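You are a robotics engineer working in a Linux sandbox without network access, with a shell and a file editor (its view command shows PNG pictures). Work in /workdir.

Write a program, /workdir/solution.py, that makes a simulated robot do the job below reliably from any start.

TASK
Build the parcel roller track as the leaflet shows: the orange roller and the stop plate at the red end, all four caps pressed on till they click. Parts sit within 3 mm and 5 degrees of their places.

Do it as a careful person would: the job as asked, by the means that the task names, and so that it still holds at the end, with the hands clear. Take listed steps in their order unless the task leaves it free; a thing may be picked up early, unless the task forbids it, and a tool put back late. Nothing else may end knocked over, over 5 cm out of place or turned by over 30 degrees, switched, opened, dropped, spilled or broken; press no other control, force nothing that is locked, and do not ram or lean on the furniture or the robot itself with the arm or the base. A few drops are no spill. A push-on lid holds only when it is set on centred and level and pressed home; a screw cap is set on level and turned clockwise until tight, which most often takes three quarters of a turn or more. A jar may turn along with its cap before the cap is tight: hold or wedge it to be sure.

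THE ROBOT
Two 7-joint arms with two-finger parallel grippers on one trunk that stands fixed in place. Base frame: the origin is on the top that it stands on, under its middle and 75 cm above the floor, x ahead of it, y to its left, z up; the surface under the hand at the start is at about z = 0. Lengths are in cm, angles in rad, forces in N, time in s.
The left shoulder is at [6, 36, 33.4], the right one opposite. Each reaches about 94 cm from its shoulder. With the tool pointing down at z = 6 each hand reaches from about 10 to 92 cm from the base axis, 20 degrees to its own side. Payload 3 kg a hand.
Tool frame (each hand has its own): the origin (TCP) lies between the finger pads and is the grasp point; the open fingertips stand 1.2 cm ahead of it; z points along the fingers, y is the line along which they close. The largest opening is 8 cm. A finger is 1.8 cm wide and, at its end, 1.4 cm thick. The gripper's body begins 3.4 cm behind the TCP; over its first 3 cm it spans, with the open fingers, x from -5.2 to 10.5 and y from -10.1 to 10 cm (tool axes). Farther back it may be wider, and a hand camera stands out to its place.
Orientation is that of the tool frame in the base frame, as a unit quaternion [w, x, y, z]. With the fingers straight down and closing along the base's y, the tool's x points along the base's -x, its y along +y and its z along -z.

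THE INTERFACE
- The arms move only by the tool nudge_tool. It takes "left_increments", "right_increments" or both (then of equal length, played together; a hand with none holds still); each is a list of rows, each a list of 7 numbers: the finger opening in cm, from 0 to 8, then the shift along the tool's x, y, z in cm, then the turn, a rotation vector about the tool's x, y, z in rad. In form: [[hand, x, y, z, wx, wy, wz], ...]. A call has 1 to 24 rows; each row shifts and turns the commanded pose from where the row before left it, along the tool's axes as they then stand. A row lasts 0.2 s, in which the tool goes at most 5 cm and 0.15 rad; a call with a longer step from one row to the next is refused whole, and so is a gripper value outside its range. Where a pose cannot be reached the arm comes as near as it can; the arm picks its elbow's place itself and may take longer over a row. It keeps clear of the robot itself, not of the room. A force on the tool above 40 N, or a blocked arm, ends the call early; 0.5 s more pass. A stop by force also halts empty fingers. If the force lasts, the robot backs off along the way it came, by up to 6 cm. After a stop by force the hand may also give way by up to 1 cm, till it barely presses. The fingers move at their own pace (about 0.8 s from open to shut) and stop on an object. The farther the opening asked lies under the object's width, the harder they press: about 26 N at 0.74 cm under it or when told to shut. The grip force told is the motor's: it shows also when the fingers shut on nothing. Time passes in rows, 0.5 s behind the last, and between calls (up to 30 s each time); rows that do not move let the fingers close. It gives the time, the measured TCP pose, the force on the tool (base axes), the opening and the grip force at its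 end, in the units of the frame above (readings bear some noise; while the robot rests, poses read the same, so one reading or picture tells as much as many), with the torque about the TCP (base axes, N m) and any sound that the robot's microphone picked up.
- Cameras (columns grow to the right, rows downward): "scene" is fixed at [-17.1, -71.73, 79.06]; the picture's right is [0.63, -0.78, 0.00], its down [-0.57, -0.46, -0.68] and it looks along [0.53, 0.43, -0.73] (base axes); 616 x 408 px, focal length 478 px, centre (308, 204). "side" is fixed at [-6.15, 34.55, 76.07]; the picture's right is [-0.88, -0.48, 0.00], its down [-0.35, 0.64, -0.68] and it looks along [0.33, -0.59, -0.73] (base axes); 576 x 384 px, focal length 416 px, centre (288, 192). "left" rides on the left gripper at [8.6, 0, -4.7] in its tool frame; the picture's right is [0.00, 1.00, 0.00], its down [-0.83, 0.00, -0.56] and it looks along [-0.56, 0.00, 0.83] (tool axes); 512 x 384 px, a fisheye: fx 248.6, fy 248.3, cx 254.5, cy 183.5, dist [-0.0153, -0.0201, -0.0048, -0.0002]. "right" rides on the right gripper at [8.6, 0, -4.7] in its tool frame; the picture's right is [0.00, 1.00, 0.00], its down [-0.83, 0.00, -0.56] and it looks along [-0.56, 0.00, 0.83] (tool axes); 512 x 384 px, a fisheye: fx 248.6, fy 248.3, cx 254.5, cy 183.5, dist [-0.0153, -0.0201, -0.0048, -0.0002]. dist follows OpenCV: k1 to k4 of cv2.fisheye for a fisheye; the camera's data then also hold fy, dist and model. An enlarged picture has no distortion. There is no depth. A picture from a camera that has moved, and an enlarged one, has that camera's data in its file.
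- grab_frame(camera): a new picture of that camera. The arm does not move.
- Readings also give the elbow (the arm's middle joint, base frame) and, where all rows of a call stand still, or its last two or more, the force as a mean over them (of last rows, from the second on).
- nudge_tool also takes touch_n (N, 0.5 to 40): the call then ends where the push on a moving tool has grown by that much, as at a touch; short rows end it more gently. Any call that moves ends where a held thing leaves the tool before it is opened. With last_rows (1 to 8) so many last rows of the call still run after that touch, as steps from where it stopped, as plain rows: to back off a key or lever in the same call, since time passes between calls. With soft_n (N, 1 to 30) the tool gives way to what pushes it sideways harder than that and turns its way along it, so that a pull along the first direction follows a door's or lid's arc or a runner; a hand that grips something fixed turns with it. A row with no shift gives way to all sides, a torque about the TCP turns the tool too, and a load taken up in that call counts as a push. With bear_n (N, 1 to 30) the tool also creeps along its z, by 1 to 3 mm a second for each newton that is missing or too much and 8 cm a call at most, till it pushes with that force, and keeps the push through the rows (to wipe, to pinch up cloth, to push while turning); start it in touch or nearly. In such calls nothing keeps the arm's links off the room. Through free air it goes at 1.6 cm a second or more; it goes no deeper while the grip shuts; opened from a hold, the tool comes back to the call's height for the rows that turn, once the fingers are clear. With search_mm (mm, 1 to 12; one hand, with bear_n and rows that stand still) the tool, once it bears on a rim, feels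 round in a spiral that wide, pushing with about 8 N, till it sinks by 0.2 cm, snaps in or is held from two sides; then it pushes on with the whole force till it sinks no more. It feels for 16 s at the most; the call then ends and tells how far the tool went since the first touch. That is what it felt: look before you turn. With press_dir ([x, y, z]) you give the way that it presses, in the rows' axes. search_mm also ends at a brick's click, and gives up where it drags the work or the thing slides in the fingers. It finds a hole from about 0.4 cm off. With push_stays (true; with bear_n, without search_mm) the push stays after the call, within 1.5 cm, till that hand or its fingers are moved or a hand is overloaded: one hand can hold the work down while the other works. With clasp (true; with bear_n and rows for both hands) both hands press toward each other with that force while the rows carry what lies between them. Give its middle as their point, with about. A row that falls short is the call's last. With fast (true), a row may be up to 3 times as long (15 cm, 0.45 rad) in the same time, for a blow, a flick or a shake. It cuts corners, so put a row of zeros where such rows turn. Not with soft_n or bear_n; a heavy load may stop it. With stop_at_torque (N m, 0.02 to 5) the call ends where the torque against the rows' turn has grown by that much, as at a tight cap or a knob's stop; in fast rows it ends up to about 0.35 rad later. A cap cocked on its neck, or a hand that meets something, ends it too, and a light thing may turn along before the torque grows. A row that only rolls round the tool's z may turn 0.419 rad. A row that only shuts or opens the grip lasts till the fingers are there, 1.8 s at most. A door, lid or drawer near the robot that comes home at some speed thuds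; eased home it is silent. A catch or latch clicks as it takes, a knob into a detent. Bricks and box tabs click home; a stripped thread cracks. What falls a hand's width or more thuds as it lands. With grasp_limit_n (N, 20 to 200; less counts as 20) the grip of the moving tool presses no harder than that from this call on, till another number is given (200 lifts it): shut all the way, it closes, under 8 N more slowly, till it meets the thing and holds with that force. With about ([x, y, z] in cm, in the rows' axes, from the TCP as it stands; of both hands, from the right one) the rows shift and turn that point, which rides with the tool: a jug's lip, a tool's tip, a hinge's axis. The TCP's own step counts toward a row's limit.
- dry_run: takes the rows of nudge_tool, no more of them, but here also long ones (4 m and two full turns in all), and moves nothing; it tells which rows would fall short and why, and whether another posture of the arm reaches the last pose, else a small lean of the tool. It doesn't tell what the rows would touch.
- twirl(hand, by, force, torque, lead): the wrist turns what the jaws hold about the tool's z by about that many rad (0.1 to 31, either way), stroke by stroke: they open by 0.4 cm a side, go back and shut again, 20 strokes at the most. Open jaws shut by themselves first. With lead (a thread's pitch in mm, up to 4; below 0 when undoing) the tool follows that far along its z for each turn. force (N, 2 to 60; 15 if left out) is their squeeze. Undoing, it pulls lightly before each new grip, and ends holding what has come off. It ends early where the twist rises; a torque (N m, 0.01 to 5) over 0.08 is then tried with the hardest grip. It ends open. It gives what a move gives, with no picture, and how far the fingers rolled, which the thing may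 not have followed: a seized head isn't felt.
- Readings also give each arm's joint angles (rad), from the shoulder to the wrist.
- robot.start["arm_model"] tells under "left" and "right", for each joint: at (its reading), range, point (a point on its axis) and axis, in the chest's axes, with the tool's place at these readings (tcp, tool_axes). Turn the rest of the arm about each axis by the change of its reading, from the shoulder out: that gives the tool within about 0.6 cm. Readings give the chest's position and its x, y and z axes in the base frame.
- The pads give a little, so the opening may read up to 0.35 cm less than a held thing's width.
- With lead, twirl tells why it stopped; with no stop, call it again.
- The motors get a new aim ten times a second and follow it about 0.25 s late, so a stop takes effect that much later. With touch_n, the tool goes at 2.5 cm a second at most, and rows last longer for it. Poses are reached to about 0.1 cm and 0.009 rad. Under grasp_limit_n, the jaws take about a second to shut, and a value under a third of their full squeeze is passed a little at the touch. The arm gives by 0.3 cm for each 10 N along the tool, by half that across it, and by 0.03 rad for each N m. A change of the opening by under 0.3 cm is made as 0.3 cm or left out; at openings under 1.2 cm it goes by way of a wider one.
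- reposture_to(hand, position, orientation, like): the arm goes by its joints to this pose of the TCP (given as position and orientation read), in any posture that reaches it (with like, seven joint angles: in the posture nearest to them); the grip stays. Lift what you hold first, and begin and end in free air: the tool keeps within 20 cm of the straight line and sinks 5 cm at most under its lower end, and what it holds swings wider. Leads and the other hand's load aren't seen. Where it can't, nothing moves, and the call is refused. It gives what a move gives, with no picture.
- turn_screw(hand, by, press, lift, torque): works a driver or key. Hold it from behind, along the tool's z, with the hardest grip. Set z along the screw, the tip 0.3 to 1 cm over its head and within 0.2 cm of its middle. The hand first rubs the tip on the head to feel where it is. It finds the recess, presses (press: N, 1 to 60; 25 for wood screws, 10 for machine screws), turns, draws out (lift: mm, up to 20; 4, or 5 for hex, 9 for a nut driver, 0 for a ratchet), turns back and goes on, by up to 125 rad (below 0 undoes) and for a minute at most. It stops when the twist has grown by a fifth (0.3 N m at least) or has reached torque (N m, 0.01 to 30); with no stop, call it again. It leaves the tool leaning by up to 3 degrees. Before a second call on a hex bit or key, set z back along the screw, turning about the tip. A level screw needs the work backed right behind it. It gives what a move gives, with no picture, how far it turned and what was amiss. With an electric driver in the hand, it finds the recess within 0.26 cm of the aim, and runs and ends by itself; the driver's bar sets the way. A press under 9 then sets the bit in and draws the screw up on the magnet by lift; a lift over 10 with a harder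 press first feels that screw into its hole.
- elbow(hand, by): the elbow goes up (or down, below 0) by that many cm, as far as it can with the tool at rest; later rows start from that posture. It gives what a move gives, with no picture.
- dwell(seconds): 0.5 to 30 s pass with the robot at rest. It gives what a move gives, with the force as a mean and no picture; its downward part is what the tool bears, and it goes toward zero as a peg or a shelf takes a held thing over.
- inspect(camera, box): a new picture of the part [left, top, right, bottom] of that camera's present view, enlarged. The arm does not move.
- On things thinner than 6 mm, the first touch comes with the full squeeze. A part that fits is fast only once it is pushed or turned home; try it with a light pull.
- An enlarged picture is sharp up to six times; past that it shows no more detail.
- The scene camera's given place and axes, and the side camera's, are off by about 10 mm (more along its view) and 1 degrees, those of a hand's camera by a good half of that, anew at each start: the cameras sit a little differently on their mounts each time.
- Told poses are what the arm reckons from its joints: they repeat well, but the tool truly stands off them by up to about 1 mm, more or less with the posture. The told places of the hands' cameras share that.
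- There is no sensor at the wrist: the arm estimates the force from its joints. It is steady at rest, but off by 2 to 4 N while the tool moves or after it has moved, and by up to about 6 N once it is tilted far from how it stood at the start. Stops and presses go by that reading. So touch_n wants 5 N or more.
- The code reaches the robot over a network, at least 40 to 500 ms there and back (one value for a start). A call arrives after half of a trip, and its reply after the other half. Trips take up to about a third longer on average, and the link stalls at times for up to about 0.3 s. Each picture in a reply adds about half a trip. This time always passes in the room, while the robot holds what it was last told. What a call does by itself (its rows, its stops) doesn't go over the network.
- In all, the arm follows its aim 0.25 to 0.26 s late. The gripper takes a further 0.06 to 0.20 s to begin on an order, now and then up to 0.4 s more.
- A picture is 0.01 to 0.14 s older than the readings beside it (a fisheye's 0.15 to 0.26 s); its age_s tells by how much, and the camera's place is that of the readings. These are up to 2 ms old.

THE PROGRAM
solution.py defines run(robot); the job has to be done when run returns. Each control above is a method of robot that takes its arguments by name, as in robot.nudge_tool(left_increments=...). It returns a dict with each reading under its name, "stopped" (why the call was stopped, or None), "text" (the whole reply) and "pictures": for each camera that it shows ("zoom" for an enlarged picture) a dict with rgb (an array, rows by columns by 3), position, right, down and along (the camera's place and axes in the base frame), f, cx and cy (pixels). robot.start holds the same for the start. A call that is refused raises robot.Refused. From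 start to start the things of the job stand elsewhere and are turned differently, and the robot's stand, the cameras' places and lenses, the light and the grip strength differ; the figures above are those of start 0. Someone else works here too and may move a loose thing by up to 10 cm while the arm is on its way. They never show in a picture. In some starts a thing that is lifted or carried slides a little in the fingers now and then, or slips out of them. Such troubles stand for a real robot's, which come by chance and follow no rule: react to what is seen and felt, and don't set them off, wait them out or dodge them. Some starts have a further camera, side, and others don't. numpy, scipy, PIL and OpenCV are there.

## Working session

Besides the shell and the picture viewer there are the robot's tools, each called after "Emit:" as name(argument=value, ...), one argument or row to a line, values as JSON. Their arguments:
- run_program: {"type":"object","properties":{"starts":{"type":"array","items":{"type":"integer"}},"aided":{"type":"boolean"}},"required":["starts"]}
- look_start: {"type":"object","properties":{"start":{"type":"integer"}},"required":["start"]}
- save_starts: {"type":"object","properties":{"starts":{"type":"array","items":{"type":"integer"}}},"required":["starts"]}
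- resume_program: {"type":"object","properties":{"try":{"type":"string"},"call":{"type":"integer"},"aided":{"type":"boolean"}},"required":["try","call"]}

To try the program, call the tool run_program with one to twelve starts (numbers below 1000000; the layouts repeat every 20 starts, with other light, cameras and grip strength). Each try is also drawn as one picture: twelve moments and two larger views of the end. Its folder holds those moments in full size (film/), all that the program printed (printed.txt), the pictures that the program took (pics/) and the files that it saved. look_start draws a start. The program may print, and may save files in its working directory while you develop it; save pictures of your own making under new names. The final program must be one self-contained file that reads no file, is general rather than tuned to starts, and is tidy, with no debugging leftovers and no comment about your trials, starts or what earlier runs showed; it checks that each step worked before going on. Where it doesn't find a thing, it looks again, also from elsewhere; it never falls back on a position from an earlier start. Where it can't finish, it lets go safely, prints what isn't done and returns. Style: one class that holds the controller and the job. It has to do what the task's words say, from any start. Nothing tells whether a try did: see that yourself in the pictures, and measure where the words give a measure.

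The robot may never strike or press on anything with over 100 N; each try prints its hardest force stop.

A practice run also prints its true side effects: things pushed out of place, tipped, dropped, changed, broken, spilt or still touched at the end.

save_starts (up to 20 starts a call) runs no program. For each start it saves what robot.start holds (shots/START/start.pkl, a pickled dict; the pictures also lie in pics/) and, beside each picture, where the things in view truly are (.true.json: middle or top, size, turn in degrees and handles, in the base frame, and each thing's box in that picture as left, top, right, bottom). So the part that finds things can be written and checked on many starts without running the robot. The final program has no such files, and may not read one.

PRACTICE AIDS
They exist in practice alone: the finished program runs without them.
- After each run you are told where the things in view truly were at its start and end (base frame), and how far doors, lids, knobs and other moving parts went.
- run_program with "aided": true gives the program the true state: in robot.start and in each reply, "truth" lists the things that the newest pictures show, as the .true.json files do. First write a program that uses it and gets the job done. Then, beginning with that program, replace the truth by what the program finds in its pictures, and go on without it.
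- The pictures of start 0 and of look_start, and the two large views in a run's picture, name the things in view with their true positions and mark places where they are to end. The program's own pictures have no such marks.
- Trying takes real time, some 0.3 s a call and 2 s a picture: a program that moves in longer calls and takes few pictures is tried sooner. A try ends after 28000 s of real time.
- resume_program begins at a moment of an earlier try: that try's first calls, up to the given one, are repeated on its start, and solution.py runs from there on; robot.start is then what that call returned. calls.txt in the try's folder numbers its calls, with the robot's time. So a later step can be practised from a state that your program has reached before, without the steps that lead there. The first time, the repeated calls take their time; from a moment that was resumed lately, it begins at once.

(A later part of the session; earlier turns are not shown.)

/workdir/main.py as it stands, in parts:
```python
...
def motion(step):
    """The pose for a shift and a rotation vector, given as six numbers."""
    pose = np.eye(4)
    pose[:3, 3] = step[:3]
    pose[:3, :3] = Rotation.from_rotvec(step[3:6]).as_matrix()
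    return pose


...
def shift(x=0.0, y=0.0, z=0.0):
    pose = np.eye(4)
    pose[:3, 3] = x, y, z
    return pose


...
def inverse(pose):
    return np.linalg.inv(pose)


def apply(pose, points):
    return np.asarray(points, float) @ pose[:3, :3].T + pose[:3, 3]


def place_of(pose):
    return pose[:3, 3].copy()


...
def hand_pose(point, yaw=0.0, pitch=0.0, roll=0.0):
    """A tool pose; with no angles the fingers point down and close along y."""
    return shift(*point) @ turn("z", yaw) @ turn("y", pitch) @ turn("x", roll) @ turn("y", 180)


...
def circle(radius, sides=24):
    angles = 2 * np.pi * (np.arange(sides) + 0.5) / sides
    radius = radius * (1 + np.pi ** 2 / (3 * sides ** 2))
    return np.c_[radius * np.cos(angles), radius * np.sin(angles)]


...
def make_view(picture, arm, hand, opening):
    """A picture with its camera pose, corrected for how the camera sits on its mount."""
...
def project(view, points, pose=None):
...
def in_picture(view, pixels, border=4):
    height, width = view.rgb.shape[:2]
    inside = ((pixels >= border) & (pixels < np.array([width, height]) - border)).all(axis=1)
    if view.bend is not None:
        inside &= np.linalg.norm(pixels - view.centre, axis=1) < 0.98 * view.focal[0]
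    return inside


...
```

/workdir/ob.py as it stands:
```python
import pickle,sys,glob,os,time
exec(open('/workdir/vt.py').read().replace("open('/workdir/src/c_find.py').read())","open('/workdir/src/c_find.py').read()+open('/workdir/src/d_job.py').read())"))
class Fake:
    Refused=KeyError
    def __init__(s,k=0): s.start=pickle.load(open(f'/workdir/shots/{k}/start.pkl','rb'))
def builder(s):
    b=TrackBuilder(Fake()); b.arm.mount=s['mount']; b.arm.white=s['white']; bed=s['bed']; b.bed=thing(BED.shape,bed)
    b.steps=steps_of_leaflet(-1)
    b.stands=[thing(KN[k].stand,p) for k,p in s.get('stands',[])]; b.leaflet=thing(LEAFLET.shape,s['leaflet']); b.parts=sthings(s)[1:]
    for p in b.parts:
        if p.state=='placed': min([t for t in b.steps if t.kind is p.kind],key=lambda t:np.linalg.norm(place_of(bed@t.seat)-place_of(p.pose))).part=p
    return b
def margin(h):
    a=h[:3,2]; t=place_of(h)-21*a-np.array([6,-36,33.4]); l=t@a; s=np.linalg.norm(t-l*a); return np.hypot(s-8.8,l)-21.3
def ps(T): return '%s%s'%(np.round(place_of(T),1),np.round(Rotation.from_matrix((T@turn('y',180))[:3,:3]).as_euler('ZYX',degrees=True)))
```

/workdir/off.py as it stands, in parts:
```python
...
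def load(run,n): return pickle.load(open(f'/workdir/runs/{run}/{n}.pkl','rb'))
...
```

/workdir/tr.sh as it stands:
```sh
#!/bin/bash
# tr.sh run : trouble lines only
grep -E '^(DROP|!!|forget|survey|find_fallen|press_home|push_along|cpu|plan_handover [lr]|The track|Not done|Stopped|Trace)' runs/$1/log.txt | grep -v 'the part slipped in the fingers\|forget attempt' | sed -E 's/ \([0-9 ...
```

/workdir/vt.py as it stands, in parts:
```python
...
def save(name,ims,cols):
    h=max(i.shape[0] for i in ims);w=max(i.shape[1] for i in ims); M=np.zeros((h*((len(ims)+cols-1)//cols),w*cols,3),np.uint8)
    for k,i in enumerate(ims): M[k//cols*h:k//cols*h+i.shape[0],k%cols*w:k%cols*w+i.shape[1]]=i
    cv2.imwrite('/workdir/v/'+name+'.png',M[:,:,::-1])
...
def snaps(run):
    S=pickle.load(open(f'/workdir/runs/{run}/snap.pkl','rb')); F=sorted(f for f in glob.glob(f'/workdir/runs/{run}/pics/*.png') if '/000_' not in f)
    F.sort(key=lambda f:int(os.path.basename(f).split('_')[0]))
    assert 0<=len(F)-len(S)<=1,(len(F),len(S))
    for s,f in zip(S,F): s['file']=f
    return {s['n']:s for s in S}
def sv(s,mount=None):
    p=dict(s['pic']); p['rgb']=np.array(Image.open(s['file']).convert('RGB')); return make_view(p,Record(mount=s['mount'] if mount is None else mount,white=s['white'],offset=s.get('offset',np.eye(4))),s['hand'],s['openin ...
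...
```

```bash
cd /workdir && for s in 15 16 17 18; do echo == $s; N=30 W=120 ./tr.sh 030_start$s | grep -v '^survey missing \[\]'; done
```

```text
== 15
!! travel #97 the arm was stopped on its way 
DROP align rail[27.80 -3.40 4.38] y-3.4 t0.4
find_fallen rail True rail[28.96 -3.44 1.90] y176.5 t0.1 T[29.0, -3.4, 2.0] y176.0 t0
DROP travel rail[19.84 -24.11 10.75] y90.6 t0.2
find_fallen rail True rail[21.06 -21.15 2.77] y74.5 t0.3 T[21.1, -21.1, 2.8] y-106.0 t0
DROP lower guide bar[17.69 -24.10 8.63] y90.6 t0.3
find_fallen guide bar True guide bar[17.72 -24.08 5.43] y90.4 t0.2 T[17.7, -24.0, 5.3] y-90.0 t0
press_home True 
DROP travel guide bar[27.04 -24.07 10.42] y90.2 t0.3
find_fallen guide bar True guide bar[29.19 -17.75 5.41] y109.9 t10.0 T[29.2, -17.7, 5.5] y110.0 t11
The track is built.
cpu 140 real 2027
== 16
DROP align rail[18.30 -23.88 9.53] y90.0 t0.2
find_fallen rail True rail[19.03 -23.82 2.74] y90.7 t0.1 T[19.0, -24.0, 2.8] y-89.0 t0
DROP travel rail[19.00 -23.75 9.00] y90.7 t0.5
find_fallen rail True rail[19.01 -23.85 2.74] y90.8 t0.3 T[19.0, -24.0, 2.8] y-89.0 t0
DROP lower guide bar[17.74 -23.90 7.83] y90.3 t0.4
find_fallen guide bar True guide bar[17.73 -23.79 5.26] y90.0 t0.6 T[17.7, -23.9, 5.3] y90.0 t0
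press_home True 
DROP travel guide bar[27.70 -19.03 10.49] y82.2 t0.2
find_fallen guide bar True guide bar[24.66 -8.94 4.46] y-98.0 t92.3 T[24.6, -9.1, 4.5] y82.0 t92
plan_handover left guide bar[24.66 -8.94 4.46] y-98.0 t92.3 cost 3.9 take[24.22 -11.67 6.39][-97 12 2] put[29.44 -22.20 
find_fallen cap True cap[33.97 -11.79 1.44] y-135.0 t0.1 T[33.9, -11.9, 1.5] y5.0 t0
find_fallen cap True cap[36.90 -32.34 1.49] y-140.0 t90.1 T[36.9, -32.5, 1.6] y-78.0 t90
!! pick #790 the part is no longer where it was 0.00/-64
find_fallen cap True cap[33.97 -24.55 1.43] y-151.2 t0.6 T[34.0, -24.7, 1.5] y-152.0 t0
forget set_down cap[29.76 1.36 1.91] y0.0 t90.0 0.95/116 
find_fallen cap True cap[29.82 1.29 1.47] y0.1 t90.4 T[29.7, 1.2, 1.6] y-90.0 t90
forget set_down cap[29.76 1.36 2.05] y0.0 t20.0 0.65/30 
find_fallen cap True cap[29.07 1.34 1.38] y150.7 t0.2 T[29.0, 1.2, 1.5] y-88.0 t0
The track is built.
cpu 212 real 2355
== 17
DROP align rail[18.85 -23.87 9.82] y89.6 t0.2
find_fallen rail True rail[19.50 -23.89 2.82] y-90.4 t0.7 T[19.5, -24.0, 2.8] y-90.0 t0
DROP travel rail[19.88 -23.87 10.85] y89.7 t0.3
find_fallen rail True rail[19.81 -23.96 2.82] y-90.3 t0.7 T[19.8, -24.1, 2.8] y-90.0 t0
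!! pick #449 the part is no longer where it was 0.14/-125
find_fallen ramp True ramp[39.60 -40.38 2.22] y-90.6 t0.4 T[39.6, -40.5, 2.2] y0.0 t0
find_fallen ramp True ramp[39.14 -40.36 2.25] y-91.1 t0.4 T[39.2, -40.5, 2.2] y-1.0 t0
DROP align guide bar[18.81 -23.87 9.45] y89.5 t0.3
find_fallen guide bar True guide bar[19.62 -23.33 7.11] y87.2 t7.5 T[19.7, -23.4, 7.1] y87.0 t8
DROP travel guide bar[19.75 -23.65 11.47] y88.5 t4.1
find_fallen guide bar True guide bar[18.35 -22.08 5.56] y-96.1 t10.9 T[18.4, -22.2, 5.6] y84.0 t11
The track is built.
cpu 162 real 2238
== 18
DROP travel rail[29.48 -14.63 10.86] y134.9 t0.3
forget survey stop plate[40.34 -13.44 3.88] y90.1 t0.0 0.68/195 
forget survey guide bar[32.35 7.55 1.68] y6.0 t0.0 0.00/0 
forget survey cap[34.86 -9.89 1.43] y0.0 t0.0 0.44/-23 
forget survey cap[34.85 -15.40 1.43] y-0.2 t0.0 0.59/7 
find_fallen stop plate True stop plate[40.27 -13.57 3.96] y-89.9 t0.2 T[40.3, -13.7, 3.9] y0.0 t0
find_fallen guide bar True guide bar[29.84 11.72 1.65] y0.0 t1.5 T[29.8, 11.6, 1.7] y0.0 t0
find_fallen rail True rail[32.43 -9.65 5.22] y143.7 t86.2 T[32.4, -9.7, 5.2] y-36.0 t86
find_fallen cap True cap[34.84 -15.35 1.50] y78.0 t0.3 T[34.8, -15.5, 1.5] y-90.0 t0
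find_fallen cap True cap[34.78 -9.77 1.80] y-3.0 t0.2 T[34.8, -10.0, 1.5] y-90.0 t0
plan_handover left rail[32.43 -9.65 5.22] y143.7 t86.2 cost 3.1 take[33.96 -10.85 6.72][-35 9 4] put[17.77 -20.49 3.88][
DROP travel rail[36.32 -1.97 23.37] y26.7 t57.5
forget survey cap[34.78 -9.77 1.80] y-3.0 t0.2 0.08/-106 
find_fallen rail True rail[35.33 -2.98 3.70] y72.1 t91.7 T[35.3, -3.1, 3.7] y-108.0 t92
find_fallen cap True cap[36.73 -10.56 1.51] y-152.0 t0.7 T[36.7, -10.7, 1.5] y-96.0 t0
plan_handover left rail[35.33 -2.98 3.70] y72.1 t91.7 cost 5.4 take[34.66 -5.16 4.53][-108 11 -2] put[17.77 -20.49 3.88]
!! travel #298 the arm was stopped on its way 
forget set_down rail[27.12 -2.60 1.98] y0.0 t0.0 0.93/271 
find_fallen rail True rail[27.19 -2.64 2.03] y-179.9 t0.1 T[27.2, -2.7, 2.0] y-180.0 t0
DROP align guide bar[18.78 -23.77 9.47] y90.1 t0.2
find_fallen guide bar True guide bar[19.70 -23.21 7.18] y-90.7 t7.5 T[19.7, -23.4, 7.1] y89.0 t8
DROP travel guide bar[19.84 -23.49 11.48] y89.5 t4.0
find_fallen guide bar True guide bar[18.51 -22.64 5.55] y85.6 t10.9 T[18.5, -22.7, 5.6] y86.0 t11
!! locate_track #792 the track is not where it was 0.49/2 0.48/-18
find_fallen guide bar True guide bar[29.71 -21.70 5.32] y-82.0 t0.2 T[29.7, -21.8, 5.3] y-82.0 t0
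```

```bash
cd /workdir && cat > t23.py <<'P'
exec(open('/workdir/ob.py').read())
def path(run,n,side):
    C=pickle.load(open(f'/workdir/runs/{run}/calls.pkl','rb'))
    prev=[o for nm,k,o in C[:n] if isinstance(o,dict) and side+'_position' in o][-1]
    H=shift(*prev[side+'_position']); H[:3,:3]=Rotation.from_quat(np.roll(prev[side+'_orientation'],-1)).as_matrix()
    nm,k,o=C[n]; out=[]
    for r in k[side+'_increments']: H=H@motion(np.array(r[1:])); out.append(H)
    return out,o
if __name__=='__main__':
    P,o=path('030_start15',97,'right'); print(o['text'][-900:])
    grip=inverse(hand_pose((3.38,0,1.09),0,36))
    for i,H in enumerate(P):
        R=H@grip; print(i+1,ps(H),apply(R,[(-14.3,0,-1.4),(14.3,0,-1.4)]).round(1).tolist())
P
python t23.py; grep -E '^  #(29[0-9]|28[5-9]) ' runs/030_start18/log.txt | cut -c1-260; ls runs/030_start15/film
```

```text
.049]
left_contact_force: [-1.7, 0.8, 0.7]
left_torque: [-0.04, 0.0, 0.18]
left_opening: 8.0
left_grip_force: 0.2
left_joint angles: [0.035, -0.597, -0.81, 2.346, -0.38, 1.515, 0.23]
left_elbow: [-6.9, 42.41, 62.7]
right_position: [21.85, -16.89, 12.55]
right_orientation: [-0.235, -0.584, 0.756, -0.177]
right_contact_force: [-0.8, -2.7, -3.8]
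right_torque: [0.48, -0.23, 0.08]
right_opening: 1.39
right_grip_force: 28.1
right_joint angles: [0.192, -0.166, 0.833, 2.815, -0.068, 1.011, -0.281]
right_elbow: [5.1, -30.0, 65.53]
right joints allow a turn about the tool's z of: [3.142, -3.316]
chest position: [-0.03, -0.01, 33.39]
chest axes: [[1.0, -0.0003, 0.0], [0.0003, 1.0, 0.0], [0.0, 0.0, 1.0]]
stops so far: 1, the hardest at 61 N
stopped in row 19 (right hand): the force on the tool passed its limit at 61 N (the readings are from after the stop); the commanded pose is now the measured one
1 [30.8 -3.6  7.1][-3. 35.  0.] [[13.2, -2.6, 4.5], [41.7, -4.2, 4.7]]
2 [30.8 -3.6  8.8][-3. 35.  0.] [[13.2, -2.6, 6.1], [41.7, -4.2, 6.4]]
3 [30.8 -3.6 10.4][-3. 35.  0.] [[13.2, -2.6, 7.8], [41.7, -4.2, 8.0]]
4 [30.8 -3.6 12.1][-3. 35.  0.] [[13.2, -2.6, 9.4], [41.7, -4.2, 9.7]]
5 [30.1 -4.6 12.1][ 3. 35.  0.] [[12.5, -5.4, 9.4], [41.0, -4.1, 9.7]]
6 [29.4 -5.7 12.1][ 8. 35.  0.] [[12.0, -8.3, 9.4], [40.2, -4.1, 9.7]]
7 [28.7 -6.8 12. ][14. 36.  0.] [[11.6, -11.1, 9.4], [39.3, -4.1, 9.6]]
8 [28.1 -7.9 12. ][20. 36.  0.] [[11.5, -13.9, 9.4], [38.3, -4.1, 9.6]]
9 [27.4 -8.9 12. ][26. 36.  0.] [[11.5, -16.7, 9.4], [37.2, -4.1, 9.6]]
10 [ 26.7 -10.   12. ][32. 36.  0.] [[11.7, -19.3, 9.4], [36.0, -4.2, 9.6]]
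11 [ 26.  -11.1  12. ][38. 36.  0.] [[12.0, -21.9, 9.4], [34.6, -4.4, 9.6]]
12 [ 25.3 -12.2  12. ][44. 36.  0.] [[12.5, -24.3, 9.4], [33.2, -4.6, 9.5]]
13 [ 24.6 -13.2  12. ][49. 36.  0.] [[13.1, -26.6, 9.4], [31.7, -4.9, 9.5]]
14 [ 23.9 -14.3  12. ][55. 36.  0.] [[13.9, -28.8, 9.4], [30.2, -5.3, 9.5]]
15 [ 23.3 -15.4  12. ][61. 36.  0.] [[14.7, -30.8, 9.4], [28.5, -5.8, 9.5]]
16 [ 22.6 -16.4  11.9][67. 36.  0.] [[15.7, -32.7, 9.4], [26.8, -6.4, 9.5]]
17 [ 21.9 -17.5  11.9][73. 36.  0.] [[16.7, -34.4, 9.4], [25.1, -7.1, 9.5]]
18 [ 21.2 -18.6  11.9][79. 36.  0.] [[17.7, -35.9, 9.4], [23.3, -7.9, 9.4]]
19 [ 20.5 -19.7  11.9][85. 36.  0.] [[18.8, -37.3, 9.4], [21.6, -8.8, 9.4]]
20 [ 19.8 -20.7  11.9][91. 36.  0.] [[20.0, -38.4, 9.4], [19.8, -9.8, 9.4]]
21 [ 19.8 -20.7  11.4][91. 36.  0.] [[20.0, -38.4, 8.9], [19.8, -9.8, 8.9]]
22 [ 19.8 -20.7  11.4][91. 36.  0.] [[20.0, -38.4, 8.9], [19.8, -9.8, 8.9]]
  #287 402s L[30.46 1.70 22.75][153 3 45] F[-1 0 -5] op2.78 J[2.0 -0.8 -1.3 2.8 0.0 0.3 -3.0] 
  #289 408s R[35.81 -7.18 26.06][-3 24 51] F[-2 3 -0] op3.14 J[-0.3 -0.4 0.7 2.7 1.4 1.2 -0.2] 
  #290 411s R[34.57 -2.39 22.89][-3 25 51] F[-1 3 -1] op3.14 J[-0.3 -0.2 0.9 2.7 1.5 1.1 -0.3] 
  #291 412s R[34.56 -2.42 22.86][-3 25 51] F[-2 1 -1] op1.39 J[-0.3 -0.2 0.9 2.7 1.5 1.1 -0.3] 
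  #292 413s L[30.49 1.76 22.85][153 4 45] F[-0 -1 -1] op4.58 J[2.0 -0.8 -1.3 2.8 0.0 0.3 -3.0] 
  #293 415s L[32.17 5.59 27.01][153 3 45] F[-0 1 -2] op4.58 J[1.7 -0.9 -1.2 2.8 -0.0 0.5 -3.0] 
  #295 420s L[34.35 44.20 38.78][-45 9 16] F[1 -2 2] op4.58 J[-0.0 -1.0 -0.1 2.8 -0.4 1.3 -0.8] 
  #296 424s L[27.75 65.99 36.15][45 15 -0] F[-1 -0 -1] op4.58 J[-0.5 -0.4 -0.4 2.4 -0.2 1.4 0.0] 
  #298 429s R[22.29 -16.88 13.59][77 33 6] F[-1 -1 -0] op1.39 J[-0.1 -0.3 1.1 2.8 0.2 1.1 -0.5] stopped in row 20 (right hand): the force on the tool passed its limit at 64 N (the readings are from after the stop)
  #299 430s R[22.29 -16.91 13.60][77 33 6] F[-1 -0 -1] op1.39 J[-0.1 -0.3 1.1 2.8 0.2 1.1 -0.5] 
00_0s.png
01_36s.png
02_85s.png
03_126s.png
04_184s.png
05_265s.png
06_366s.png
07_510s.png
08_704s.png
09_823s.png
10_962s.png
11_1082s.png
```

```bash
cd /workdir && python - <<'P'
from PIL import Image
import numpy as np
a=Image.open('runs/030_start15/film/03_126s.png'); print(a.size)
a.resize((a.size[0]*3//2,a.size[1]*3//2)).save('v/a.png')
exec(open('t23.py').read().split("if __name__")[0])
P,o=path('030_start18',298,'right')
grip=inverse(hand_pose((3.38,0,1.09),0,36))
for i,H in enumerate(P[12:]):
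    R=H@grip; print(i+13,ps(H),apply(R,[(-14.3,0,-1.4),(14.3,0,-1.4)]).round(1).tolist())
print(o['right_elbow'],o['right_joint angles'])
P
grep -E '^  #(9[89]|10[0-4]) ' runs/030_start15/log.txt | cut -c1-200
```

```text
(640, 400)
13 [ 25.8 -13.2  16.3][53. 31. 20.] [[12.1, -24.2, 12.9], [33.6, -5.4, 14.5]]
14 [ 25.1 -14.2  15.7][58. 32. 18.] [[12.7, -26.6, 12.4], [32.1, -5.6, 13.9]]
15 [ 24.3 -15.1  15.2][62. 32. 15.] [[13.4, -28.8, 12.0], [30.5, -5.9, 13.3]]
16 [ 23.6 -16.   14.6][67. 33. 13.] [[14.2, -30.8, 11.6], [28.8, -6.3, 12.6]]
17 [ 22.9 -16.9  14.1][71. 34. 10.] [[15.2, -32.7, 11.0], [27.1, -6.7, 12.0]]
18 [ 22.2 -17.8  13.6][76. 34.  8.] [[16.3, -34.4, 10.5], [25.4, -7.3, 11.4]]
19 [ 21.4 -18.7  13. ][81. 34.  5.] [[17.5, -35.9, 10.1], [23.6, -7.9, 10.8]]
20 [ 20.7 -19.6  12.5][85. 35.  3.] [[18.7, -37.1, 9.7], [21.8, -8.7, 10.1]]
21 [ 20.  -20.5  11.9][90. 36.  0.] [[19.9, -38.2, 9.5], [20.0, -9.6, 9.4]]
22 [ 20.  -20.5  11.4][90. 36.  0.] [[19.9, -38.2, 8.9], [20.0, -9.6, 8.9]]
23 [ 20.  -20.5  11.4][90. 36.  0.] [[19.9, -38.2, 8.9], [20.0, -9.6, 8.9]]
[0.2, -27.81, 64.5] [-0.119, -0.321, 1.136, 2.803, 0.18, 1.058, -0.532]
  #98 126s R[21.99 -16.78 12.55][76 34 1] F[-0 -2 -3] op1.39 J[0.2 -0.2 0.8 2.8 -0.1 1.0 -0.3] 
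  #99 128s R[21.91 -16.80 14.56][76 34 0] F[-0 -2 -5] op1.39 J[0.2 -0.3 0.8 2.8 -0.0 1.1 -0.3] 
  #102 133s R[30.83 -3.49 7.13][-3 36 0] F[1 -2 -2] op1.39 J[0.1 0.4 0.6 2.4 0.2 0.9 0.6] 
```

View /workdir/v/a.png

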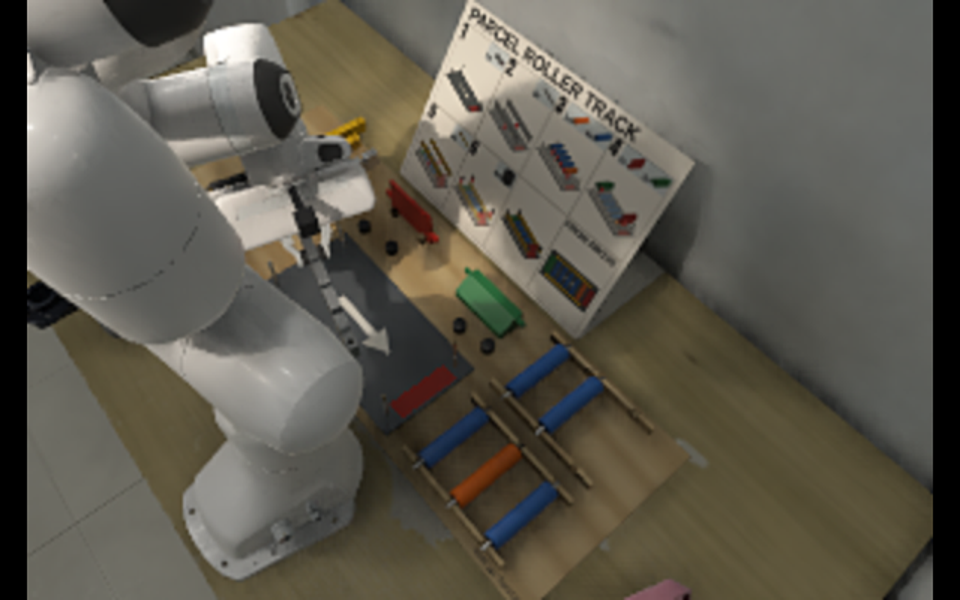

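```bash
cd /workdir && grep -A12 -m1 '^!! travel #97' runs/030_start15/log.txt | grep locate_held | cut -c1-200; grep -A22 -m1 '^!! travel #298' runs/030_start18/log.txt | grep locate_held| cut -c1-200; cat > t24.py <<'P'
exec(open('t23.py').read().split("if __name__")[0])
import re
for run in sorted(os.listdir('runs')):
    if run<'026' or not os.path.exists(f'runs/{run}/calls.pkl'): continue
    C=pickle.load(open(f'runs/{run}/calls.pkl','rb')); log=open(f'runs/{run}/log.txt').read().split('\n'); hold=None
    for l in log:
        m=re.match(r'(workable_plan|plan_handover) (right|left) (rail|guide bar).*hold\[(\S+) (\S+) (\S+)\]\[(\S+) (\S+) ',l)
        if m: hold=m
        elif l.startswith('workable_plan'): hold=None
        m=re.match(r'  #(\d+) \d+s R\[(\S+) (\S+) (\S+)\].*op1\.[34]',l)
        if m and hold and C[int(m[1])][0]=='nudge_tool' and len(C[int(m[1])][1]['right_increments'])>14 and float(m[2])<24 and float(m[4])>10:
            P,o=path(run,int(m[1]),'right'); grip=inverse(hand_pose([float(hold[k]) for k in (4,5,6)],float(hold[7]),float(hold[8])))
            E=np.array([apply(H@grip,[(-14.3,0,-1.4),(14.3,0,-1.4)]) for H in P]).reshape(-1,3); d=np.hypot(E[:,0]-6,E[:,1]+36); i=d.argmin()
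            print(run,m[1],hold[1][:4],hold[3],hold[4],'nearest %.1f'%d[i],E[i].round(1),'end',m[2],m[3],'J3 %.1f'%o['right_joint angles'][2],o['stopped'] and 'STOP')
P
python t24.py | sort -k8 -n | awk '{print}' | head -60 | cut -c1-120
```

```text
locate_held 0.59/43 1.00/197 0.90/241 rail[29.68 -3.44 5.82] y-2.8 t1.2 slid[2.22 -0.01 -0.22][-0.0 -0.8 0.2] T[29.7, -3.4, 5.8] y177.0 t1 
locate_held 0.65/61 0.99/184 0.93/271 rail[29.28 -2.50 5.99] y0.3 t4.2 slid[2.30 0.07 -0.03][0.0 4.1 -0.3] T[29.3, -2.6, 5.9] y-180.0 t4 
026_start2 96 work rail 3.38 nearest 14.0 [ 19.8 -38.4   9.5] end 19.88 -20.72 J3 0.7 None
026_start3 98 work rail 3.38 nearest 14.3 [ 20.1 -38.4   9. ] end 19.95 -20.67 J3 0.9 None
027_start10 100 work rail 3.38 nearest 14.0 [ 19.8 -38.2   8.9] end 19.79 -20.53 J3 0.5 None
027_start4 100 work rail 2.48 nearest 14.0 [ 19.8 -38.2   9. ] end 19.92 -21.40 J3 0.9 None
027_start6 93 work rail 3.36 nearest 13.4 [ 19.2 -34.    9.4] end 20.20 -20.75 J3 0.4 None
027_start7 100 work rail 3.38 nearest 14.2 [ 20.  -38.4   9.4] end 19.86 -20.59 J3 0.5 None
027_start8 98 work rail 3.38 nearest 13.9 [ 19.7 -38.3   8.9] end 19.70 -20.49 J3 0.9 None
027_start9 100 work rail 3.38 nearest 14.2 [ 20.  -38.3   8.9] end 19.96 -20.59 J3 0.3 None
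028_start12 321 plan rail 2.18 nearest 16.5 [ 22.5 -34.7  19.9] end 20.11 -20.78 J3 1.5 None
028_start14 144 work rail 3.38 nearest 14.1 [ 19.9 -38.4   8.9] end 19.92 -20.64 J3 0.7 None
029_start15 97 work rail 3.38 nearest 10.1 [ 14.7 -30.9   9.4] end 19.74 -20.67 J3 0.9 None
029_start16 100 work rail 3.38 nearest 14.1 [ 19.9 -38.2   8.9] end 19.84 -20.47 J3 0.5 None
029_start17 100 work rail 3.38 nearest 14.0 [ 19.9 -38.2   8.9] end 19.88 -20.42 J3 0.8 None
029_start17 516 work rail 2.48 nearest 14.0 [ 19.9 -38.2   9.4] end 19.92 -21.39 J3 0.6 None
030_start15 97 work rail 3.38 nearest 10.1 [ 14.7 -30.8   9.4] end 21.85 -16.89 J3 0.8 STOP
030_start16 100 work rail 3.38 nearest 14.1 [ 19.9 -38.2   8.9] end 19.99 -20.57 J3 0.9 None
030_start17 100 work rail 3.38 nearest 14.0 [ 19.8 -38.2   9.4] end 19.91 -20.53 J3 0.8 None
030_start18 298 plan rail -2.18 nearest 11.2 [ 16.6 -32.2  21.3] end 22.29 -16.88 J3 1.1 STOP
030_start18 358 work rail 3.38 nearest 10.5 [ 15.9 -32.4   9.5] end 19.91 -20.47 J3 1.2 None
026_start2 400 work guide bar 3.38 nearest 11.7 [ 17.1 -32.5   9.2] end 19.85 -20.67 J3 1.1 None
027_start8 372 work guide bar 3.38 nearest 11.7 [ 17.1 -32.4   9.2] end 19.80 -20.57 J3 1.2 None
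028_start14 589 work guide bar 3.38 nearest 11.7 [ 17.2 -32.6   9.1] end 19.99 -20.74 J3 1.9 None
027_start10 373 work guide bar 3.38 nearest 11.8 [ 17.2 -32.4   9.1] end 19.83 -20.43 J3 0.8 None
027_start7 369 work guide bar 3.38 nearest 11.8 [ 17.3 -32.5   9.2] end 19.97 -20.62 J3 0.9 None
026_start3 374 work guide bar 3.38 nearest 11.9 [ 17.5 -32.6   9.2] end 20.00 -20.77 J3 1.9 None
027_start9 368 work guide bar 3.38 nearest 11.9 [ 17.4 -32.4   9.1] end 19.83 -20.56 J3 0.6 None
029_start16 624 work guide bar 3.38 nearest 11.9 [ 17.3 -32.4   9.1] end 19.89 -20.39 J3 1.1 None
030_start16 473 work guide bar 3.38 nearest 11.9 [ 17.3 -32.4   9.1] end 19.93 -20.49 J3 0.9 None
027_start6 462 work guide bar 2.48 nearest 12.8 [ 18.3 -32.2   9.2] end 20.09 -21.57 J3 0.6 None
029_start17 842 work guide bar 3.38 nearest 13.0 [ 18.8 -33.5   9.1] end 19.73 -20.44 J3 0.8 None
030_start17 591 work guide bar 3.38 nearest 13.0 [ 18.8 -33.5   9.1] end 19.94 -20.39 J3 0.8 None
027_start4 374 work guide bar 2.48 nearest 14.0 [ 19.8 -38.2   9.2] end 20.00 -21.40 J3 1.0 None
028_start11 831 work guide bar 2.48 nearest 14.0 [ 19.8 -38.3   9.2] end 19.85 -21.41 J3 2.3 None
028_start12 1051 work guide bar 3.38 nearest 14.1 [ 19.9 -38.4   9.2] end 19.84 -20.67 J3 1.2 None
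029_start15 480 work guide bar 3.38 nearest 14.1 [ 19.9 -38.4   8.6] end 19.77 -20.78 J3 1.2 None
030_start18 651 work guide bar 2.48 nearest 14.1 [ 20.  -38.2   9.2] end 20.02 -21.37 J3 0.9 None
030_start15 483 work guide bar 3.38 nearest 14.2 [ 20.  -38.4   8.6] end 19.98 -20.73 J3 1.2 None
```

```bash
cd /workdir && grep -A8 -E '^  #97 ' runs/029_start15/log.txt | grep -m1 locate_held | cut -c1-160;  grep -A8 -E '^  #358 ' runs/030_start18/log.txt | grep -m1 locate_held| cut -c1-160; grep -A14 -E '^  #400 ' runs/026_start2/log.txt | grep -m1 locate_held| cut -c1-160; python - <<'P'
exec(open('/workdir/ob.py').read())
S=snaps('030_start15'); ims=[]
pts=np.array([(6+r*np.cos(a),-36+r*np.sin(a),z) for r,z in ((7.5,0),(7.5,10),(11,10)) for a in np.linspace(0,6.28,90)])
st=pickle.load(open('shots/0/start.pkl','rb')); p=st['pictures']['side']
v=make_view(p,Record(mount=np.eye(4),white=None,offset=np.eye(4)),np.eye(4),8)
cands=[v]+sorted([sv(s) for s in list(S.values())[:40] if s['box'] is None or s['box'][2]-s['box'][0]>300],key=lambda v:-in_picture(v,project(v,pts)).sum())[:1]
for v in cands:
    c=project(v,[(10,-36,8)])[0]; r=24*v.focal[0]/np.linalg.norm(place_of(v.pose)-(10,-36,8)); k=500/(2*r)
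    M=np.array([[k,0,250-k*c[0]],[0,k,250-k*c[1]]]); im=cv2.warpAffine(np.clip((v.rgb/255)**.7*255,0,255).astype(np.uint8),M,(500,500),flags=cv2.INTER_CUBIC)
    for i,u in enumerate(project(v,pts)): cv2.circle(im,tuple(int(x) for x in M@[*u,1]),1,[(255,0,255),(0,255,0),(255,0,0)][i//90],-1)
    ims.append(im)
save('a',ims,2)
P
```

```text
locate_held 0.65/65 0.99/201 0.97/300 rail[19.61 -22.10 9.90] y90.4 t1.9 slid[1.93 0.14 -0.34][-0.0 -1.8 0.0] T[19.7, -22.0, 9.8] y-90.0 t1 
locate_held 1.00/214 1.00/214 0.98/356 rail[19.94 -23.82 10.41] y89.3 t0.4 slid[0.00 -0.07 0.08][-0.0 0.1 -0.3] T[19.9, -23.9, 10.4] y-91.0 t1 
locate_held 1.00/183 1.00/183 1.00/295 guide bar[19.69 -24.00 10.04] y89.9 t0.3 slid[0.03 0.15 0.01][-0.0 -0.1 0.1] T[19.8, -23.9, 10.0] y90.0 t0 
```

View /workdir/v/a.png

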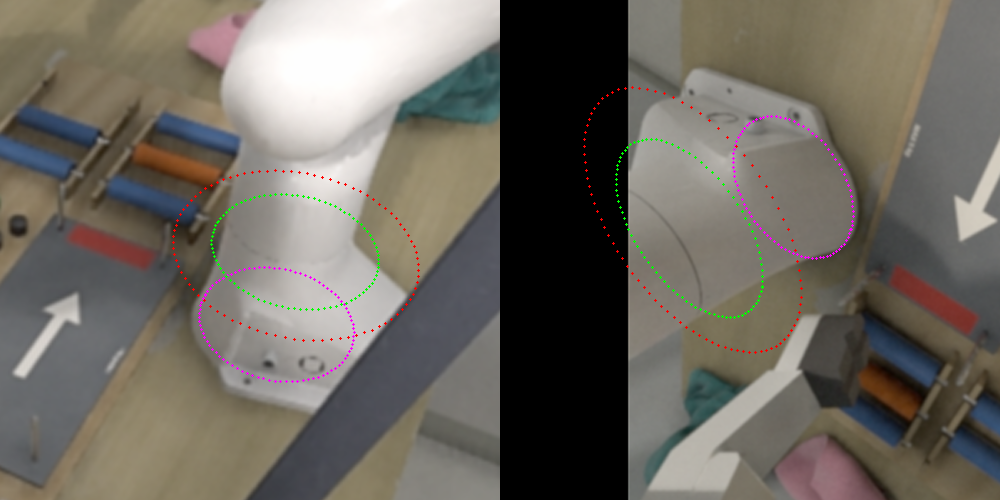

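```bash
cd /workdir && awk '/^find_fallen guide bar True guide bar\[18.51/{f=1} /#800 /{f=0} f' runs/030_start18/log.txt | sed -E 's/ J\[[^]]*\]//' | grep -v ' dry ' | cut -c1-210 | head -44
```

```text
find_fallen guide bar True guide bar[18.51 -22.64 5.55] y85.6 t10.9 T[18.5, -22.7, 5.6] y86.0 t11 (11.5s)
survey missing [] open 6 (12.5s)
workable_plan right guide bar[18.51 -22.64 5.55] y85.6 t10.9 cost 6.0 take[18.61 -19.27 6.43][78 34 -13] put[17.77 -20.49 6.13][90 36 0] hold[3.38 0.00 0.84][0 36 0] 
  #738 990s R[18.56 -19.35 12.37][78 34 -14] F[-2 -0 1] op2.52 
  #741 993s R[18.72 -19.34 9.93][78 35 -13] F[-1 -1 0] op2.52 
  #742 996s R[18.67 -19.35 6.42][78 34 -13] F[-2 -0 0] op2.52 
  #743 997s R[18.66 -19.35 6.41][77 34 -13] F[-2 -0 0] op1.39 
  #744 998s R[18.68 -19.28 8.95][77 34 -13] F[-1 0 -1] op1.39 
pick True   T[18.6, -22.7, 8.1] y85.0 t11 
  #746 1001s R[20.00 -20.47 10.82][90 36 0] F[-1 1 -0] op1.39 
locate_held 1.00/184 1.00/185 1.00/316 guide bar[20.06 -23.89 10.04] y90.0 t0.3 slid[-0.04 -0.05 0.06][0.0 -0.2 -0.1] T[20.0, -23.9, 10.1] y90.0 t0 
locate_track 0.90/364 0.90/364 0.93/280 [23.70 -23.94 1.27] y-90.2 t0.2 
  #751 1004s R[17.71 -20.54 9.80][90 36 0] F[-0 -1 -2] op1.39 
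  #752 1005s R[17.79 -20.49 9.77][90 37 0] F[-1 0 -2] op1.39 
  #753 1008s R[17.78 -20.52 8.29][90 37 0] F[-1 0 -1] op1.39 
locate_held 1.00/183 1.00/183 1.00/315 guide bar[17.84 -23.96 7.49] y89.7 t0.2 slid[-0.06 -0.07 0.01][0.0 -0.6 -0.1] T[17.8, -23.9, 7.5] y90.0 t0 
  #758 1013s R[17.72 -20.52 6.17][90 37 0] F[-1 -1 0] op1.39 stopped in row 10 (right hand): TOUCH
thread True h[0.25 0.16] 
  #759 1014s R[17.72 -20.52 6.17][90 37 0] F[-1 -1 1] op2.90 
  #760 1016s R[17.71 -20.43 11.18][90 37 0] F[0 1 -0] op2.90 
  #764 1018s R[24.73 -20.50 13.19][90 37 0] F[-3 -0 0] op2.90 
seated True 0.99/374 0.94/392 guide bar[17.86 -23.91 5.19] y89.8 t0.2 T[17.8, -23.9, 5.3] y90.0 t0 
workable_plan right guide bar[29.84 11.72 1.65] y0.0 t1.5 cost 2.8 take[28.20 11.74 2.51][-179 29 2] put[29.47 -22.23 6.12][90 29 0] hold[1.65 0.00 0.86][0 29 0] 
  #769 1026s R[28.25 11.73 8.49][-179 29 2] F[-2 2 1] op2.50 
  #772 1029s R[28.13 11.81 6.08][-180 29 2] F[-2 -0 -1] op2.50 
  #773 1032s R[28.21 11.74 2.48][-179 29 2] F[-1 1 -1] op2.50 
  #774 1033s R[28.21 11.74 2.49][-179 29 2] F[-1 1 -1] op1.39 
  #775 1035s R[28.16 11.70 4.98][-179 29 2] F[-0 1 -1] op1.39 
pick True   T[29.8, 11.6, 4.2] y0.0 t1 
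  #777 1040s R[27.25 -22.19 10.73][90 29 0] F[-3 -1 -1] op1.39 
locate_held 1.00/164 1.00/163 1.00/293 guide bar[27.29 -23.72 10.02] y89.7 t0.3 slid[0.11 -0.05 0.16][0.0 -0.1 -0.1] T[27.3, -23.7, 10.0] y-90.0 t0 
locate_track 0.80/285 0.80/291 0.85/255 [23.71 -23.90 1.34] y-90.1 t0.2 
  #782 1044s R[29.62 -22.37 9.81][90 29 0] F[-1 -1 -1] op1.39 
  #783 1047s R[29.61 -22.55 8.39][90 29 0] F[-1 1 -0] op1.39 stopped in row 12 (right hand): TOUCH
locate_held 1.00/161 1.00/160 1.00/263 guide bar[29.68 -23.97 7.50] y89.4 t4.9 slid[0.22 -0.08 -0.02][0.0 -4.6 -0.3] T[29.6, -24.0, 7.5] y-91.0 t5 
thread False h[1.04 3.53] 
  #788 1051s R[29.53 -22.39 10.83][89 33 -1] F[-0 -0 -20] op1.56 
locate_held 0.90/114 0.97/152 0.83/179 guide bar[29.49 -23.94 10.02] y86.7 t7.5 slid[0.15 0.03 -0.06][-0.1 -11.4 -3.0] T[29.5, -23.9, 9.8] y-93.0 t9 
!! locate_track #792 the track is not where it was 0.49/2 0.48/-18
forget attempt guide bar[29.49 -23.94 10.02] y86.7 t7.5 0.48/-18 
guide bar: the track is not where it was
  #793 1053s R[29.52 -22.40 10.86][89 33 -0] F[-1 0 -20] op1.49 
  #794 1055s R[29.57 -22.41 12.78][89 33 -0] F[-1 -1 -19] op1.63 
  #797 1056s R[29.24 -17.05 12.69][105 35 1] F[-2 -1 -1] op0.00 stopped in row 4 (right hand): the held thing left the tool
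```

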